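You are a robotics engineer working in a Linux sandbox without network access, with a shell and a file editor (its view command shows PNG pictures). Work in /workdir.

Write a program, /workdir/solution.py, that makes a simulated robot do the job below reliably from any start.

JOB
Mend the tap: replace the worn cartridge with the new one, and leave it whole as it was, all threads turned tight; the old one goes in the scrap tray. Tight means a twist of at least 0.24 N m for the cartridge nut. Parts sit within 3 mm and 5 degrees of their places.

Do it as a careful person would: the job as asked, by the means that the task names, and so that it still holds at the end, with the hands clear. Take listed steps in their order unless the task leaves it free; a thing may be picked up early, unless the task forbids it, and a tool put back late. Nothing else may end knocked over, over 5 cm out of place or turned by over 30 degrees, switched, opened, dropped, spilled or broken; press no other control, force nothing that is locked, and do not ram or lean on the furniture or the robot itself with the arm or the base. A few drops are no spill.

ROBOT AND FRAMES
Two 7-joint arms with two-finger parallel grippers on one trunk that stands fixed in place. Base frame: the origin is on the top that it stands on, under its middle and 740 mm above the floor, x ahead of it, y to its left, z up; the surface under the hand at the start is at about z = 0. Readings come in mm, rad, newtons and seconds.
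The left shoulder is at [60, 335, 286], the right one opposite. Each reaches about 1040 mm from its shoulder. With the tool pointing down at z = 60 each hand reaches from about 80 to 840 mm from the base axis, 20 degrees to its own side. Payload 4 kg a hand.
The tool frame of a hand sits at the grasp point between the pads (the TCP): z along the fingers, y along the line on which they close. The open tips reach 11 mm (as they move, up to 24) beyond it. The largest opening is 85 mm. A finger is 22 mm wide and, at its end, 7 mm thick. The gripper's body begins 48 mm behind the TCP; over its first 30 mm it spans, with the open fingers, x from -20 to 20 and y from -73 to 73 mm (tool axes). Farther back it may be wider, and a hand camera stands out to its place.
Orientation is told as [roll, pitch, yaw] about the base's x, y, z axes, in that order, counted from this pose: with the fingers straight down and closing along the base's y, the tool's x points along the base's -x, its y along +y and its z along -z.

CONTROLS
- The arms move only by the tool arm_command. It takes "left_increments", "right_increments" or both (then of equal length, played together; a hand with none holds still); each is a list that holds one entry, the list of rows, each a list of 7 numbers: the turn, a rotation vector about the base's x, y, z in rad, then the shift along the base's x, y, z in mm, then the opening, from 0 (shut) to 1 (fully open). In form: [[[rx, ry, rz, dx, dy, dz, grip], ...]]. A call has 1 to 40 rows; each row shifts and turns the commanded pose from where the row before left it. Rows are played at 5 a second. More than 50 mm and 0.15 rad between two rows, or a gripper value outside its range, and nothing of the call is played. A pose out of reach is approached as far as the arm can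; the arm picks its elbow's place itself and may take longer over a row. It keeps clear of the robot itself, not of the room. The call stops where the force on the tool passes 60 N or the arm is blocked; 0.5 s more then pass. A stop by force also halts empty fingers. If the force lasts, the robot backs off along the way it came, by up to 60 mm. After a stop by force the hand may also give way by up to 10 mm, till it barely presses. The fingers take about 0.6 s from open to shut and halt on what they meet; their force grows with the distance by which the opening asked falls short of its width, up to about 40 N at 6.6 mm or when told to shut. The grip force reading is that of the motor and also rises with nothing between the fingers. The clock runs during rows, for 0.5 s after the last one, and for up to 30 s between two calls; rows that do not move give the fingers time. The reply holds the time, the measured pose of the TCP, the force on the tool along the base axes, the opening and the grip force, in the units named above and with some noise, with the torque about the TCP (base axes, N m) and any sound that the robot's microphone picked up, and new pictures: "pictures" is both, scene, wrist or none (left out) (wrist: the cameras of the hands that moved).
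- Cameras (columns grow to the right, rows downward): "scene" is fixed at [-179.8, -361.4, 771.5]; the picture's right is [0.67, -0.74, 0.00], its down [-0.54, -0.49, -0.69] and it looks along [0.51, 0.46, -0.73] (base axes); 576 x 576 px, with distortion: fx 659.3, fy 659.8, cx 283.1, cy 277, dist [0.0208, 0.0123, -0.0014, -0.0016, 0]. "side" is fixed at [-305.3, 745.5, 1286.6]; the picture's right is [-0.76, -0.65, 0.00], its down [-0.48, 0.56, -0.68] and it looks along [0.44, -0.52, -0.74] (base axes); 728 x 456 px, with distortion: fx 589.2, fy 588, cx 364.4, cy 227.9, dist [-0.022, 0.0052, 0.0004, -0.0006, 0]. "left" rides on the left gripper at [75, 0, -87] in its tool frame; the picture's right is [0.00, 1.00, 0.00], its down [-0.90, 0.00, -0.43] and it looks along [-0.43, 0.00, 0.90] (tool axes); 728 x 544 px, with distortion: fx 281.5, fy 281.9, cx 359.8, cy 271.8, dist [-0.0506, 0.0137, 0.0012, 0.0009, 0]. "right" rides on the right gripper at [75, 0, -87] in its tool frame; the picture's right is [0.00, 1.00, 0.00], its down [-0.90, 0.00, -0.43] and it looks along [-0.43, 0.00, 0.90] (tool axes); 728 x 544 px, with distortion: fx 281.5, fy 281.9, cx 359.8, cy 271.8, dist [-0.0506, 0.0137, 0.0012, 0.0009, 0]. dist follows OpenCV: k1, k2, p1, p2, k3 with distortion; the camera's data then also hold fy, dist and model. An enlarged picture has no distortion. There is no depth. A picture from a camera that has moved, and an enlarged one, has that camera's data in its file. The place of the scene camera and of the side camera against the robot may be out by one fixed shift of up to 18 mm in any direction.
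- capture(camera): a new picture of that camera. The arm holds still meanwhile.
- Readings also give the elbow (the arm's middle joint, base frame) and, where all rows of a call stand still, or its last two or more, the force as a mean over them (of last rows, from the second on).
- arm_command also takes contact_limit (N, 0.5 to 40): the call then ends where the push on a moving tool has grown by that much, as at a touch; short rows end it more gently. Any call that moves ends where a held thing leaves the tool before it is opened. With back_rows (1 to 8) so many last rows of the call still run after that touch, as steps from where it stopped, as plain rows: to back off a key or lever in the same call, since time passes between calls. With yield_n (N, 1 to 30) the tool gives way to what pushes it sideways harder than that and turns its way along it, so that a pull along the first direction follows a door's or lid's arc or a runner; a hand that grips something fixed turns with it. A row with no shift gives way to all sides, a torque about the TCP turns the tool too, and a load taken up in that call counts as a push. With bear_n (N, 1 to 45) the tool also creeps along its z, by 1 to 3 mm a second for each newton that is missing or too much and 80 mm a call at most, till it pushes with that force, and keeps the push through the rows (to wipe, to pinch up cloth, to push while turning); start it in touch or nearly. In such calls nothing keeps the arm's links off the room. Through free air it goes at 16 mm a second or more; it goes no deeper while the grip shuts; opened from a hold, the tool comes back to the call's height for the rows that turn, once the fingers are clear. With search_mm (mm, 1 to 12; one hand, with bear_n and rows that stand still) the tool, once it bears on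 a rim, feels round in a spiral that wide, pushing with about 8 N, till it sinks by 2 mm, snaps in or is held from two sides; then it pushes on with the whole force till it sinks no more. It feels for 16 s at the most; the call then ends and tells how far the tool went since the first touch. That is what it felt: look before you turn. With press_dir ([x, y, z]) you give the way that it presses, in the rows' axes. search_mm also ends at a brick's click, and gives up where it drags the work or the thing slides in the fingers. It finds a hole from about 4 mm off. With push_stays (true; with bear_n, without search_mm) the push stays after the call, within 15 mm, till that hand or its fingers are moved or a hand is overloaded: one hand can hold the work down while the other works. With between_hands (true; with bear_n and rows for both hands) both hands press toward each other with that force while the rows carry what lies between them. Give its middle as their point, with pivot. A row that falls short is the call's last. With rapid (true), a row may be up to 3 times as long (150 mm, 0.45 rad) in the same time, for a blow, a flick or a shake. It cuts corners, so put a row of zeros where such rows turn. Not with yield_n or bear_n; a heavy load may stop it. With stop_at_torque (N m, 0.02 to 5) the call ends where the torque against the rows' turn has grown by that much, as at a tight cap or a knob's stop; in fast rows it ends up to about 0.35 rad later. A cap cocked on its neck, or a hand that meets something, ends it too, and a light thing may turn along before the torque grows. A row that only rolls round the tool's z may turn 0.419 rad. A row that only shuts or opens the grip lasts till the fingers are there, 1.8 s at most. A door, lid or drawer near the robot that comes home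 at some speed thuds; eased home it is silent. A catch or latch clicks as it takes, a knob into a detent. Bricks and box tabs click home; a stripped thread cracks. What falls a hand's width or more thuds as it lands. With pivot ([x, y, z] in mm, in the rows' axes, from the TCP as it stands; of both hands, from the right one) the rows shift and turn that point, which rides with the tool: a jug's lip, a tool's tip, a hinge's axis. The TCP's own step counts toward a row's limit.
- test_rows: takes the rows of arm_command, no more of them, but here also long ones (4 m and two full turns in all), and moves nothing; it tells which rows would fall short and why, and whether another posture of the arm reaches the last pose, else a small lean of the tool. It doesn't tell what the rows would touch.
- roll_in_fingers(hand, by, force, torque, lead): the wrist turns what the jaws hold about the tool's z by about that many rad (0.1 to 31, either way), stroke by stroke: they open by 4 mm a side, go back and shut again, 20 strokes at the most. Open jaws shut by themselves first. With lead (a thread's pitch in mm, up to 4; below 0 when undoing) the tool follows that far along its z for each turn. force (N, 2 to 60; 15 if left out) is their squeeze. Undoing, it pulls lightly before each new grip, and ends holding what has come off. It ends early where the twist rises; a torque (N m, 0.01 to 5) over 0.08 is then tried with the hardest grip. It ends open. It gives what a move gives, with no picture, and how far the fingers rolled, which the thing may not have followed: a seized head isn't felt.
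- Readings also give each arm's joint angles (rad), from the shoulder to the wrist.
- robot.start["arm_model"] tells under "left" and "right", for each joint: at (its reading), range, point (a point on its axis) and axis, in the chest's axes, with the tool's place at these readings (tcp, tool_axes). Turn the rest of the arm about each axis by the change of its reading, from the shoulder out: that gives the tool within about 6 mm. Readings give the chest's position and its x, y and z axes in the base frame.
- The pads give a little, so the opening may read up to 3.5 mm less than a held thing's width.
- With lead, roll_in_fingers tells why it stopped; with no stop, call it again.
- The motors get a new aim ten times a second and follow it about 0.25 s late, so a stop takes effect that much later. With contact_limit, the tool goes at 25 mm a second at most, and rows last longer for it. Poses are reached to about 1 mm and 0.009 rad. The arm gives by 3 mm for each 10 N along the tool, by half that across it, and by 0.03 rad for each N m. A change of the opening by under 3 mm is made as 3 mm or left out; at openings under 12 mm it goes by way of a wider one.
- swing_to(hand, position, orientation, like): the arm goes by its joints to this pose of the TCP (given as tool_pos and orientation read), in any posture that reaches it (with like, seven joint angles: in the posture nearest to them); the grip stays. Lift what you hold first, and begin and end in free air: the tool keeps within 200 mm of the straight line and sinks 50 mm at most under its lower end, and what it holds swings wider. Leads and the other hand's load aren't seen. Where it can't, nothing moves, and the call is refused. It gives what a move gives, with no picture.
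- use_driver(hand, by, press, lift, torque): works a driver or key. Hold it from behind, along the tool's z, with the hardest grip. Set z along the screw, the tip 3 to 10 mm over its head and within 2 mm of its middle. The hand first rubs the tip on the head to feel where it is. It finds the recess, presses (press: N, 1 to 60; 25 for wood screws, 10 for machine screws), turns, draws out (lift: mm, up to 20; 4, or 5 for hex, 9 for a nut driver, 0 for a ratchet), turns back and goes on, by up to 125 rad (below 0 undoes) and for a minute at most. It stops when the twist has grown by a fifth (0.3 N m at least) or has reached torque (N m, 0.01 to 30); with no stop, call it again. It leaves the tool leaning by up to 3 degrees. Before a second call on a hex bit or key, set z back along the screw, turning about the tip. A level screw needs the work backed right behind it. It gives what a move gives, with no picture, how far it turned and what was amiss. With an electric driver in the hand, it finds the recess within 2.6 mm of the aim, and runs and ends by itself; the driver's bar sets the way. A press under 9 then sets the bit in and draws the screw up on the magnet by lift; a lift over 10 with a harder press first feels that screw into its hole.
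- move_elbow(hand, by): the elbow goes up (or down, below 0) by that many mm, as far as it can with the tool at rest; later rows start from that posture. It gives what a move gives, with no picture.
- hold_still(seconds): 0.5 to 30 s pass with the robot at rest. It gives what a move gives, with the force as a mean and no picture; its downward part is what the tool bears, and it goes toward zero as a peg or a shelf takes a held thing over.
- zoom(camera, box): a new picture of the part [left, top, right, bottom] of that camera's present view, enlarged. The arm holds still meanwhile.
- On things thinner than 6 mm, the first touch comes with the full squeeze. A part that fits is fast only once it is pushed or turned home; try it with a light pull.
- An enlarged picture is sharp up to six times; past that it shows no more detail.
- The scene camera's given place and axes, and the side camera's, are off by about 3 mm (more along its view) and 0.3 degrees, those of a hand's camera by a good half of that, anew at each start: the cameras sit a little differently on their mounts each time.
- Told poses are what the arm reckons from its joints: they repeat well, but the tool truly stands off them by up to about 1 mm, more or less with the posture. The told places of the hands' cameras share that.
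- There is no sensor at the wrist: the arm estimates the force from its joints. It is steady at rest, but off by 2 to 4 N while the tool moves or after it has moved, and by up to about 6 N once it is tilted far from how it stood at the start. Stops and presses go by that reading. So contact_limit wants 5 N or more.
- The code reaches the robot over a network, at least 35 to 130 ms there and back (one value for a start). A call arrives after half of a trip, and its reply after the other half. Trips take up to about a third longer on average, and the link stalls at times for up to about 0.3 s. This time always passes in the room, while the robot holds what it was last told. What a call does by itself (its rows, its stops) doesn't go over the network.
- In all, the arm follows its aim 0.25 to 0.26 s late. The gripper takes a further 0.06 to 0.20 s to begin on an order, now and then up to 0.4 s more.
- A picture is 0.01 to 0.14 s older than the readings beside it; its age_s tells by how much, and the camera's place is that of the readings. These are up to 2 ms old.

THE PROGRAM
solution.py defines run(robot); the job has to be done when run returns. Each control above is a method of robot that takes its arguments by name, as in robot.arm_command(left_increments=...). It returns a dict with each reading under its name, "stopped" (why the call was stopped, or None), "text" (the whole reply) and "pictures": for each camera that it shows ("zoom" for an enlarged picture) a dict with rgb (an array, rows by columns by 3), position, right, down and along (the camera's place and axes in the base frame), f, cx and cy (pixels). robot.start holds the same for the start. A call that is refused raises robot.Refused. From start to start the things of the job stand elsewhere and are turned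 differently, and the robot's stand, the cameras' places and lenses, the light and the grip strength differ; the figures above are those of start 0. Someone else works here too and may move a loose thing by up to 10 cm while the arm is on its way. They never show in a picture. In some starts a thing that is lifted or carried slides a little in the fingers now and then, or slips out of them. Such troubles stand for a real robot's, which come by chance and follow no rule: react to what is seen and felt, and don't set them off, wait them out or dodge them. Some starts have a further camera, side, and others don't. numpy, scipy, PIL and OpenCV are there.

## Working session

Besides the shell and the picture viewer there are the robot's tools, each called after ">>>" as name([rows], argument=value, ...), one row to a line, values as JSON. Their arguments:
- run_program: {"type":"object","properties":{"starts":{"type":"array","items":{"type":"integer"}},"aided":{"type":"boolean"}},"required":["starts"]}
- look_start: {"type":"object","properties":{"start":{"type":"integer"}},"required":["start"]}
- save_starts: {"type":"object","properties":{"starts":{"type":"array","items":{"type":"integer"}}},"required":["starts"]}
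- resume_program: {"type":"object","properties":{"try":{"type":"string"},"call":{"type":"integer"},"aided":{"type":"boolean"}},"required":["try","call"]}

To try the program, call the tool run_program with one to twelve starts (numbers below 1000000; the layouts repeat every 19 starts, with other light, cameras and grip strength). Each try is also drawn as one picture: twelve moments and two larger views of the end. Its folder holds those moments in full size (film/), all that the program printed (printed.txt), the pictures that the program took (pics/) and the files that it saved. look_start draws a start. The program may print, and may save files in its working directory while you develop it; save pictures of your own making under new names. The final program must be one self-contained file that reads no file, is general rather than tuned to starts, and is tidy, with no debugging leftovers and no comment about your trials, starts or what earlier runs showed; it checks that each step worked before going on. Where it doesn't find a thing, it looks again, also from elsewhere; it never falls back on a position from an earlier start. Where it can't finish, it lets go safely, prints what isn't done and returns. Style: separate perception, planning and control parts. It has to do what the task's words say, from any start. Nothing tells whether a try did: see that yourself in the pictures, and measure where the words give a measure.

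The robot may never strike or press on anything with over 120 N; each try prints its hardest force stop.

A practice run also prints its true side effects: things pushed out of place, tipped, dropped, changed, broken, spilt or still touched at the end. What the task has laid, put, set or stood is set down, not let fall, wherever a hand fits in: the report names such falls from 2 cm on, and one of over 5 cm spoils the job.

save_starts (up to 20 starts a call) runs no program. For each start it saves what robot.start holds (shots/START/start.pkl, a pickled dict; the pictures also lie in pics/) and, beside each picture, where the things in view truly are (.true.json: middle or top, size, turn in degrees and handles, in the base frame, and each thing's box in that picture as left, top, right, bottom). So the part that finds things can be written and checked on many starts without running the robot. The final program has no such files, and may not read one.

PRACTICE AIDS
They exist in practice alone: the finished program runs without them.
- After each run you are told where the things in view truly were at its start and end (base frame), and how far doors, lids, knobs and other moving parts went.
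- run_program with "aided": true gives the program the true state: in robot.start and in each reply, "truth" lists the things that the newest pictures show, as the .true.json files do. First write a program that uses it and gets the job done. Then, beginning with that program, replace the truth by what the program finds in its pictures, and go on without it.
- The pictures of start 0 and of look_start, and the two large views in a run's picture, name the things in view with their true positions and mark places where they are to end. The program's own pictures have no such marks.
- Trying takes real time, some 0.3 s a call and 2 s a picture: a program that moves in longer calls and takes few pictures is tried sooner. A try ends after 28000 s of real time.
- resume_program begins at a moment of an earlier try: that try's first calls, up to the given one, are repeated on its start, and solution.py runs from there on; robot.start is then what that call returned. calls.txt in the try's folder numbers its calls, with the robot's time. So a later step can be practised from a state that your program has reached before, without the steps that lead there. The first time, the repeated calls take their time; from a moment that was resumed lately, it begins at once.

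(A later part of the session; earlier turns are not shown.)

View /workdir/m.png

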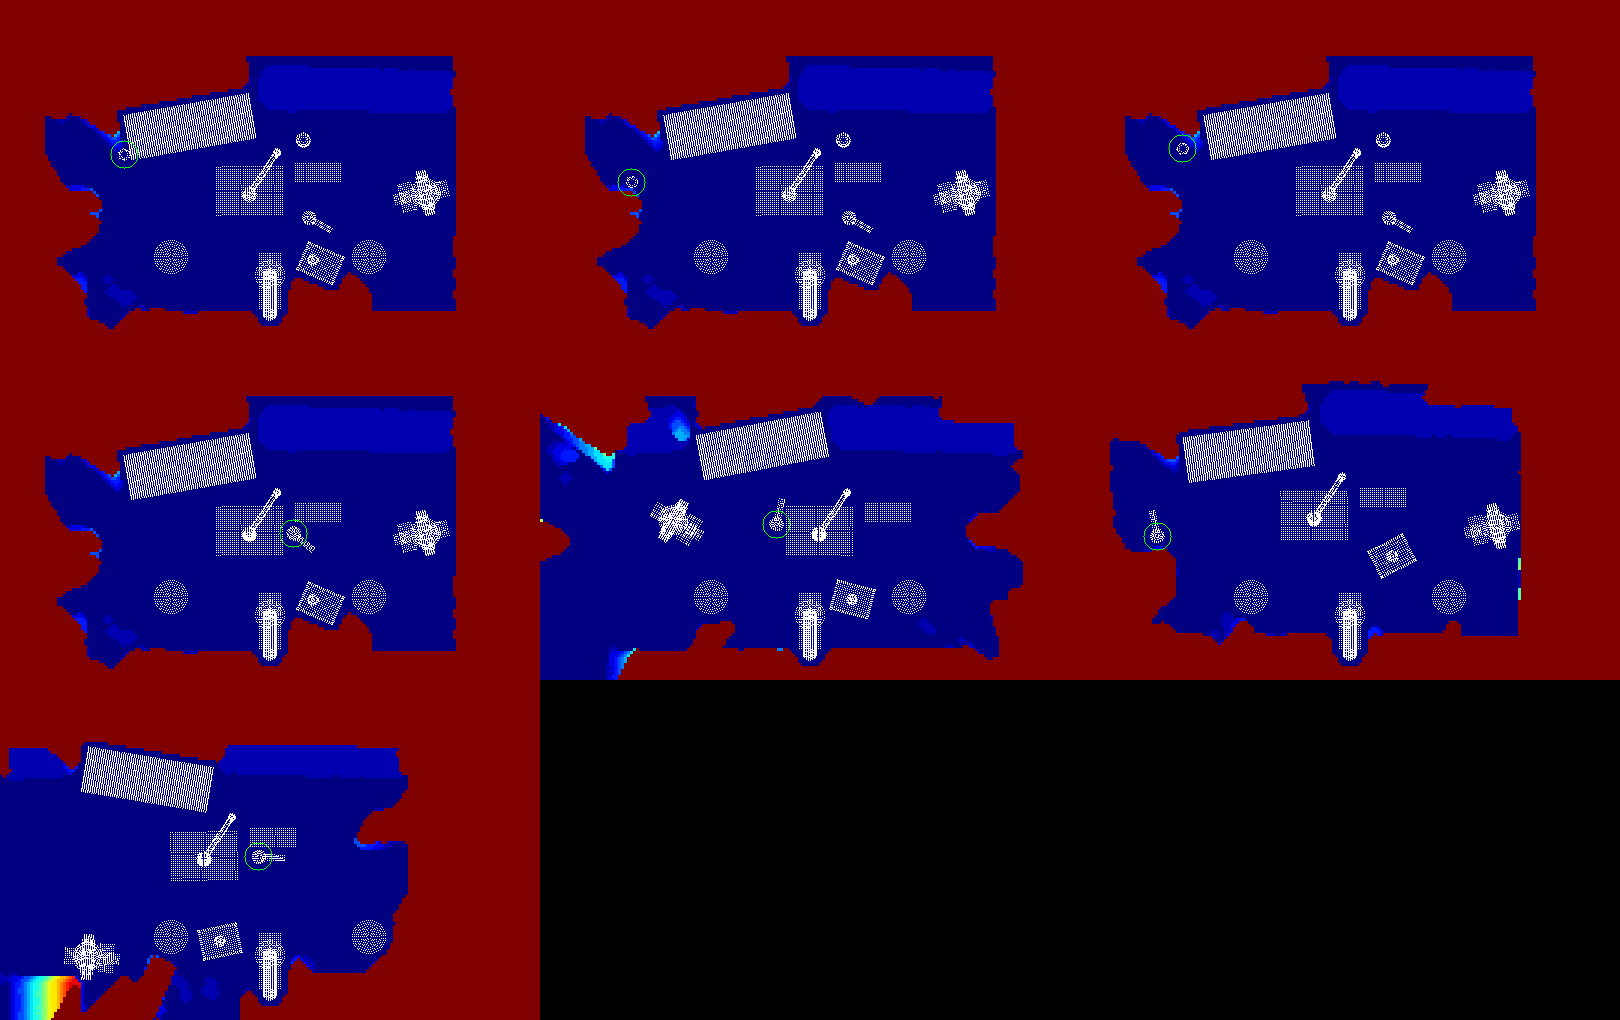

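```bash
cd /workdir; wc -l src/*; cat src/40_plan.py
```

```text
    16 src/00_head.py
   285 src/10_geometry.py
   102 src/15_things.py
   185 src/20_view.py
   207 src/25_fit.py
   220 src/30_find.py
   421 src/40_plan.py
   156 src/50_control.py
   626 src/60_task.py
  2218 total
# ======================================================================================
# Planning: what the arm reaches, what is in the way, and how to take hold of a part
# ======================================================================================

STAND_OFF = 60
JAW_GAP = 16
MOST_LEAN = 1.03
DETOURS = [(turned, outward) for outward in (0, -80, 80, -160) for turned in (0.5, 0, 1)]

# A grasp is the hand's pose in the part's frame, with the mm that the hand keeps in reserve
# and the `gap` by which the jaws open wider; a load is a part with its pose in the hand.
Grasp = namedtuple("Grasp", "pose width reserve pitch cost gap", defaults=(0, 0, JAW_GAP))
Load = namedtuple("Load", "part pose")

# A target is a pose for a part. Where it may also be let go of tipped, to topple by
# itself, `tipping` is what that costs for each rad.
Target = namedtuple("Target", "pose cost tipping", defaults=(0, None))


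def line(a, b, step=15.0):
    """Poses on the straight way from a to b, without a."""
    distance, angle = apart(a, b)
    count = max(1, int(np.ceil(max(distance / step, angle / 0.12))))
    shift, rotation = b[:3, 3] - a[:3, 3], rotation_between(a, b)
    return [nudged(a, a[:3, 3], shift * k / count, rotation * k / count) for k in range(1, count + 1)]


def backed(T, by):
    return T @ pose((0, 0, -by))


def lean_of(T):
    """The rotation vector that tips a hand from straight down to how it stands."""
    axis = np.cross(-EZ, T[:3, 2])
    return unit(axis) * np.arctan2(norm(axis), -T[2, 2])


class Reach:
    """A rough model of one arm, with its elbow up. It keeps away from the ground-plan points
    in `other_arm` and from the `barred` poses, which it has turned out not to reach."""

    def __init__(self, start, side):
        model = start["arm_model"][side]
        joints = np.array(model["point"])
        self.shoulder = joints[1] + start["chest position"]
        self.upper, self.fore, self.hand = norm(np.diff([*joints[1::2], model["tcp"]], axis=0))
        self.sense = np.sign(model["axis"][0][2])
        self.other_arm, self.barred = np.zeros((0, 2)), []

    def posture(self, T):
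        """The arm's stretch, the azimuth of its plane, and the wrist's bend and roll."""
        span = T[:3, 3] - self.hand * T[:3, 2] - self.shoulder
        stretch, azimuth = norm(span), np.arctan2(span[1], span[0])
        cosine = (self.fore ** 2 + stretch ** 2 - self.upper ** 2) / (2 * self.fore * stretch)
        rise = np.arcsin(span[2] / stretch) - np.arccos(np.clip(cosine, -1, 1))
        forearm = np.array([np.cos(rise) * np.cos(azimuth), np.cos(rise) * np.sin(azimuth), np.sin(rise)])
        hinge = np.cross(forearm, T[:3, 2])
        bend = np.arctan2(norm(hinge), forearm @ T[:3, 2])
        if hinge[1] * np.cos(azimuth) < hinge[0] * np.sin(azimuth):
            bend = -bend
        return stretch, azimuth, bend, np.arctan2(hinge @ T[:3, 0], -hinge @ T[:3, 1])

    def strain(self, T):
        """How awkward the pose is for the arm; endless where it is out of reach."""
        stretch, _, bend, roll = self.posture(T)
        if not (252 < stretch < self.upper + self.fore - 10 and 0.1 < bend < 1.98 and abs(roll) < 2.65):
            return np.inf
        elbow_room = self.elbow_room(T)
        if elbow_room < 0 or any(alike(T, B, 12, 0.25) for B in self.barred):
            return np.inf
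        return (0.3 * (roll / 2.65) ** 4 + (max(0, 330 - stretch, stretch - 640, 60 - elbow_room) / 100) ** 2
                + 2 * (stretch < 268 or bend < 0.25))

    def gap_to_other_arm(self, points):
        """How much nearer to the other arm a wrist over each of the points may come."""
        return np.min(norm(points[:, None, :2] - self.other_arm), 1, initial=1e3) - 135

    def elbow_room(self, T):
        return self.gap_to_other_arm(carry(T, [(0, 0, -170), (0, 0, -self.hand)])).min()

    def polar(self, T):
        """The pose as radius, azimuth and height about the shoulder, unwrapped yaw and lean."""
        x, y = T[:2, 3] - self.shoulder[:2]
        lean = lean_of(T)
        yaw = yaw_of(pose(axes=turn(-lean, 1) @ T[:3, :3]))
        _, azimuth, _, roll = self.posture(T)
        about = azimuth + np.pi + roll
        return np.r_[np.hypot(x, y), np.arctan2(y, x), T[2, 3], about + wrap(yaw - about), lean]

    def from_polar(self, c):
        at = np.r_[self.shoulder[:2] + c[0] * np.array([np.cos(c[1]), np.sin(c[1])]), c[2]]
        return pose(at, turn(c[4:], 1) @ turn(EZ, c[3]) @ DOWN)

    def over(self, at, roll):
        """The hand pointing down at a place, with the wrist at that roll."""
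        x, y = at[:2] - self.shoulder[:2]
        return hand_down(at, np.arctan2(y, x) + np.pi + roll)

    def arc(self, a, b):
        """Poses from a to b round the shoulder, turning the way that the wrist can."""
        return self.sweep(self.polar(a), self.polar(b))

    def sweep(self, ca, cb):
        gaps = np.abs(cb - ca)
        length = norm(gaps[:3] * (1, max(ca[0], cb[0]), 1))
        count = max(1, int(np.ceil(max(length / 38, (gaps[3] + norm(gaps[4:])) / 0.138))))
        return [self.from_polar(c) for c in np.linspace(ca, cb, count + 1)[1:]]

    def detour(self, a, b, turned, outward):
        """The arc bent outward in its middle, where that share of the hand's turn is done."""
        ca, cb = self.polar(a), self.polar(b)
        if (turned, outward) == DETOURS[0]:
            return self.sweep(ca, cb)
        via = (ca + cb) / 2
        via[0] += outward
        via[3:] = ca[3:] + turned * (cb[3:] - ca[3:])
        via[3] += (0.5 - turned) * (cb[1] - ca[1])
        return self.sweep(ca, via) + self.sweep(via, cb)


class World:
    """Where the things are believed to be."""

    def __init__(self):
        self.places = {shape: pose() for shape in (TRUNK, *ARM_FEET)}
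        self.table = TableMap()

    def others(self, *but):
        return [(shape, T) for shape, T in self.places.items() if shape not in but]

    def distance(self, points, but=(), cap=32.0):
        """How far each point is from the nearest thing, up to cap."""
        gaps = np.full(len(points), cap)
        centre = points.mean(0)
        spread = norm(points - centre).max()
        for shape, T in self.others(*but):
            if norm(carry(T, shape.middle) - centre) < spread + shape.radius + cap:
                own = carry(inverse(T), points)
                near = np.flatnonzero(np.all(np.abs(own - shape.middle) < shape.size / 2 + cap, 1))
                if len(near):
                    gaps[near] = np.minimum(gaps[near], shape.distance(own[near]))
        return gaps

    def clearance(self, shape, T, but=()):
        points = carry(T, shape.skin)
        return min(self.distance(points, but).min(), (points[:, 2] - self.table.height(points)).min())

    def overlaps(self, part, T):
        points = carry(T, part.skin)
        return min(self.distance(points, [part]).min(), points[:, 2].min()) < -3.5

    def resting_places(self, middle):
        """Points all over the table and what is on it, where a small part could lie."""
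        places = middle + lattice(ticks_within(650, 6), ticks_within(650, 6), [12])
        places[:, 2] += self.table.height(places)
        for shape, top in TOPS:
            if shape in self.places:
                on_top = carry(inverse(self.places[shape]), places * (1, 1, 0) + (top - 1) * EZ)
                places[shape.distance(on_top) < 0, 2] = top + 12
        return places[places[:, 2] < 80]

    def at_rest(self, part, T):
        """A fitted pose made to rest just on the level that it is close to, and upright if it nearly is."""
        for level in (*self.levels_near(T[:3, 3]), part.seat):
            if tilt_of(T) < (0.04 if level == part.seat else 0.06) and abs(level - T[2, 3]) < 1.4:
                return upright(np.r_[T[:2, 3], level], yaw_of(T))
            rise = level - carry(T, part.skin)[:, 2].min()
            if 0 < rise < 3.5 and level != part.seat:
                return raised(T, rise)
        return T

    def levels_near(self, spot):
        """The heights on which a part near the spot could have come to rest."""
        levels = {0.0}
        for shape, top in TOPS:
            if shape in self.places:
                if shape.distance(carry(inverse(self.places[shape]), np.r_[spot[:2], top])) < 25:
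                    levels.add(top)
        return sorted(levels)


@functools.lru_cache(maxsize=None)
def grasps_of(part):
    grasps = []
    for grip in part.grips:
        for spin, pitch in itertools.product(grip.spins, np.radians(np.arange(-165, 181, 15))):
            axes = turn(EZ, spin) @ turn(EY, pitch) @ DOWN
            at = grip.height * EZ - axes[:, 2] * (tip_reach(grip.width) - grip.bite)
            grasp = Grasp(pose(at, axes), grip.width, 2.5, abs(pitch), grip.cost)
            grasps += [grasp, grasp._replace(reserve=0.8, cost=grip.cost + 0.8, gap=JAW_GAP / 2)]
    return grasps


class Planner:
    def __init__(self, world, reach):
        self.world, self.reach = world, reach

    def room(self, T, opening, load=None, but=()):
        """The least gap between the hand, with its load, and the things round it."""
        shapes = [(shape, T) for shape in gripper(round(opening))]
        if load:
            shapes.append((load.part, T @ load.pose))
        return min(self.world.clearance(shape, S, but) for shape, S in shapes)

    def routes(self, start, goal, opening, load=None):
        """Free ways up, over and down from start to goal: the direct one first, then detours."""
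        margins = [min(15, self.room(T, opening, load) - 2) for T in (start, goal)]
        elbow_room = min(25, *map(self.reach.elbow_room, (start, goal))) - 2

        def free(path, margin):
            return (min(map(self.reach.elbow_room, path)) >= elbow_room
                    and all(self.room(T, opening, load) >= margin for T in path[::2] + path[1::2]))

        levels, a, b = [], start, goal
        for z in np.arange(max(start[2, 3], goal[2, 3]), 480, 25):
            rises = [line(T, raised(T, z - T[2, 3]), 30) for T in (a, b)]
            if not all(map(free, rises, margins)):
                break
            a, b = (rise[-1] for rise in rises)
            levels.append((a, b))
        for detour in DETOURS:
            for a, b in levels:
                over = self.reach.detour(a, b, *detour)
                if free(over, min(margins)):
                    yield line(start, a, 30) + over + line(b, goal, 30)
                    break

    def way_out(self, hand, opening, load):
        """The hand's pose once it has drawn its load clear: straight up or else back along the tool."""
        lifted = [raised(hand, STAND_OFF), backed(hand, 1.5 * STAND_OFF)]
        near = self.world.clearance(load.part, hand @ load.pose, [load.part])
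        for out in lifted:
            if np.isfinite(self.reach.strain(out)) and all(
                    self.room(T, opening, None, [load.part]) > 2
                    and self.world.clearance(load.part, T @ load.pose, [load.part]) > min(near, 0) - 4
                    for T in line(hand, out, 20)):
                return out
        return None

    def tightness(self, part, T, grasp):
        """How cramped it is to take or leave the part at pose T; endless where it can't be done."""
        hand, wide = T @ grasp.pose, grasp.width + grasp.gap
        least = np.inf
        for opening in (wide, grasp.width):
            tips, rest = (self.world.clearance(shape, hand, [part]) for shape in gripper(round(opening)))
            if min(tips, rest) < grasp.reserve:
                return np.inf
            least = min(least, rest, 2 * self.world.clearance(gripper(round(opening))[0], raised(hand, 6), [part]))
        hover = backed(hand, STAND_OFF)
        least = min(least, *(self.room(S, wide, None, [part]) for S in line(hand, hover, 15)))
        if (least < grasp.reserve or np.isinf(self.reach.strain(hover))
                or self.way_out(hand, grasp.width, Load(part, inverse(grasp.pose))) is None):
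            return np.inf
        return 2 * max(0, 1 - least / 16) ** 2 + max(0, 6 - least) / 2

    def awkwardness(self, hand):
        lean = np.arccos(np.clip(-hand[2, 2], -1, 1))
        return np.inf if lean > MOST_LEAN + 0.03 else 1.5 * lean + self.reach.strain(hand)

    def placings(self, part, grasp, targets):
        """The (cost, target) pairs that the arm reaches with this grasp, the cheapest first."""
        options = [option for target in targets for option in eased(part, grasp, target)]
        costs = ((cost + self.awkwardness(T @ grasp.pose), T) for T, cost in options)
        return sorted((c for c in costs if np.isfinite(c[0])), key=lambda c: c[0])

    def placing(self, part, grasp, targets, bound=np.inf):
        """The best (cost, target) for a part in this grasp, or None if none beats the bound."""
        best = None
        for cost, T in self.placings(part, grasp, targets)[:60]:
            if cost >= bound:
                break
            cost += self.tightness(part, T, grasp._replace(gap=JAW_GAP))
            if cost < bound:
                best, bound = (cost, T), cost
        return best

    def grasp(self, part, targets, pitch=np.pi):
        """The best grasp of the part where it is that also takes it to one of the targets."""
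        T = self.world.places[part]
        if not targets:
            return None
        grasps = [off_the_ground(part, T, g) for g in grasps_of(part) if g.pitch <= pitch and (T @ g.pose)[2, 2] < -0.4]
        cheapest = min(targets, key=lambda target: target.cost)

        def least_to_come(grasp):
            tipped = max(0, grasp.pitch - MOST_LEAN) * (cheapest.tipping or 0)
            return cheapest.cost + 1.5 * min(grasp.pitch, MOST_LEAN) + tipped

        ranked = [(g.cost + self.awkwardness(T @ g.pose), least_to_come(g), g) for g in grasps]
        best, bound = None, np.inf
        for cost, to_come, grasp in sorted(ranked, key=lambda r: r[0] + r[1]):
            if cost + to_come >= bound - 0.08:
                break
            cost += self.tightness(part, T, grasp) if fits_the_jaws(part, grasp) else np.inf
            placing = cost + to_come < bound - 0.08 and self.placing(part, grasp, targets, bound - cost)
            if placing:
                best, bound = grasp, cost + placing[0]
        return best

    def parking(self, part, tap):
        """Targets for the part to stand on new spots of the table near the tap, with room to work round them."""
        ticks = ticks_within(500, 20)
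        spots = tap[:3, 3] + lattice(ticks, ticks, [0])
        ground, shoulder = self.world.table.free_radius(spots), self.reach.shoulder[:2]
        low, high = (self.world.distance(spots + z * EZ, [part], 120.0) for z in (19, 110))
        high = np.minimum(high, self.reach.gap_to_other_arm(spots) + 20)
        room = np.min([ground, low, high], 0)
        if part in self.world.places:
            room[norm(spots - self.world.places[part][:3, 3]) < 50] = 0
        radius = norm(spots[:, :2] - shoulder)
        cramped = (np.minimum(ground + 30, high) < 65) | (low < 20) | (np.abs(radius - 490) > 215)
        cramped = cv2.filter2D(cramped.reshape(len(ticks), -1) * 1.0, -1, disc(6) / disc(6).sum()).ravel()
        past_trunk = norm(np.linspace(shoulder, spots[:, :2], 12)).min(0)
        costs = ((norm(spots - tap[:3, 3]) / 380) ** 2 + 4 * np.maximum(1 - room / 100, 0) ** 2 + 6 * cramped
                 + np.maximum(0, np.maximum(340 - radius, radius - 600)) / 80 + np.maximum(0, 150 - past_trunk) / 50)
        chosen = []
        for i in np.argsort(costs):
            if (len(chosen) < 8 and room[i] > 45 and 285 < radius[i] < 690
                    and all(norm(spots[i] - spots[k]) > 50 for k in chosen)):
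                chosen.append(i)
        targets = [(upright(spots[i], yaw), costs[i]) for i in chosen for yaw in np.arange(12) * np.pi / 6]
        rooms = [self.world.clearance(part, raised(T, 18), [part]) for T, _ in targets]
        return [Target(T, cost, 8) for (T, cost), gap in zip(targets, rooms) if gap > 17 and self.roomy(part, T)]

    def roomy(self, part, T):
        points = carry(T, part.skin)
        return self.world.table.free_radius(points).min() > 20 and self.world.distance(points, [part]).min() > 25

    def scrapping(self):
        """Targets for the worn cartridge in the tray."""
        tray = self.world.places[TRAY]
        return [Target(tray @ upright((x, y, TRAY_FLOOR), yaw), np.hypot(x, y) / 60, 0.3)
                for x in (0, -28, 28) for y in (0, -14, 14) for yaw in np.arange(8) * np.pi / 4]

    def viewpoints(self, point, height, count):
        """Free hand poses from which the camera sees the point from different sides."""
        options = []
        for roll in np.arange(-2.4, 2.5, 0.4):
            spots = (point + (dx, dy, height + dz) for dz in (0, 50, 110)
                     for dx, dy in ((0, 0), (60, 0), (-60, 0), (0, 60), (0, -60), (110, 0), (-110, 0)))
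            for T in (self.reach.over(at, roll) for at in spots):
                eye = carry(T, MOUNT[:3, 3])
                ahead = carry(inverse(T), point)
                if (ahead[0] > -0.3 * ahead[2] and np.isfinite(self.reach.strain(T)) and self.room(T, WIDEST) > 20
                        and not screened(point[None], eye, [(s, S) for s, S in self.world.others()
                                                            if s in (SPOUT, BODY, SLAB)]).any()):
                    options.append((T, unit(eye - point)))
                    break
        chosen = options[len(options) // 2:][:1]
        while 0 < len(chosen) < min(count, len(options)):
            chosen.append(max(options, key=lambda o: min(norm(o[1] - c[1]) for c in chosen)))
        return sorted((T for T, _ in chosen), key=lambda T: self.reach.posture(T)[3])

    def lookout(self, visited):
        """A free pose high over the table, as far as can be from the visited ones."""
        poses = [self.reach.from_polar([radius, azimuth, 380, azimuth + np.pi + roll, 0, 0, 0])
                 for radius in (300, 420, 540) for azimuth in np.arange(-1.8, 1.9, 0.3) for roll in (-2, 0, 2)]
        poses.sort(key=lambda T: -min(norm(carry(T, (-60, 0, 0)) - carry(S, (-60, 0, 0))) for S in visited))
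        return next((T for T in poses if np.isfinite(self.reach.strain(T)) and self.room(T, WIDEST) > 20), None)

    def restings(self, start, busy, gain):
        """Where an idle hand at start can swing to be farther from the busy points by `gain`, the farthest first."""
        radius, azimuth, z, yaw = self.reach.polar(start)[:4]
        elbow_room = min(40, self.reach.elbow_room(start))

        def distance(T):
            arm = spaced(self.reach.shoulder, T[:3, 3], 40)
            return min(norm(arm[-3:, None, :2] - busy[:, :2]).min(), 450)

        options = []
        for way in (1, -1):
            for swing in way * np.arange(0.15, 2.0, 0.15):
                T = self.reach.from_polar([radius, azimuth + swing, z, yaw + swing, 0, 0, 0])
                if abs(azimuth + swing) > 2 or self.room(T, WIDEST) < 30 or self.reach.elbow_room(T) < elbow_room:
                    break
                if distance(T) > distance(start) + gain:
                    options.append((5 * abs(swing) - distance(T), T))
        return [T for _, T in sorted(options, key=lambda option: option[0])]


def lowest_tip(hand, opening):
    return min(carry(hand, gripper(round(w))[0].skin)[:, 2].min() for w in (opening, opening + JAW_GAP))


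def off_the_ground(part, T, grasp):
    """The grasp moved up till the fingertips clear what the part lies on; it costs a poorer hold."""
    hand = T @ grasp.pose
    lack = max(0, carry(T, part.skin)[:, 2].min() + grasp.reserve + 0.1 - lowest_tip(hand, grasp.width))
    return grasp._replace(pose=inverse(T) @ raised(hand, lack), cost=grasp.cost + (lack / 20 if lack < 10 else np.inf))


def eased(part, grasp, target):
    """(pose, cost) pairs for a target: tipped where that's allowed and spares the hand from
    leaning too far, and as low as the part and the fingertips let it."""
    if target.tipping is None:
        return [target[:2]]
    lean, level, options = lean_of(target.pose @ grasp.pose), target.pose[2, 3], []
    pivot = carry(target.pose, part.pivot)
    for tip in {max(0, norm(lean) - most) for most in (MOST_LEAN, 0.9, 0.75, 0.3)}:
        T = nudged(target.pose, pivot, 0, -unit(lean) * tip)
        rise = level - min(carry(T, part.skin)[:, 2].min(), lowest_tip(T @ grasp.pose, grasp.width) - 2.6)
        options.append((raised(T, rise), target.cost + target.tipping * tip + max(rise, 0) / 25))
    return options


def fits_the_jaws(part, grasp):
    """Whether the pads are all of the hand that touches the part."""
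    points = carry(inverse(grasp.pose), part.skin)
    tips, rest = gripper(round(grasp.width + 4))
    return tips.distance(points).min() > 0.8 and rest.distance(points).min() > 3


def choose_side(start, places):
    """The arm for which the places lie best."""
    def worst(side):
        radii = [norm(p[:2] - Reach(start, side).shoulder[:2]) for p in places]
        return max(max(0.6 * (320 - r), r - 580) for r in radii)

    return min(("right", "left"), key=worst)
```

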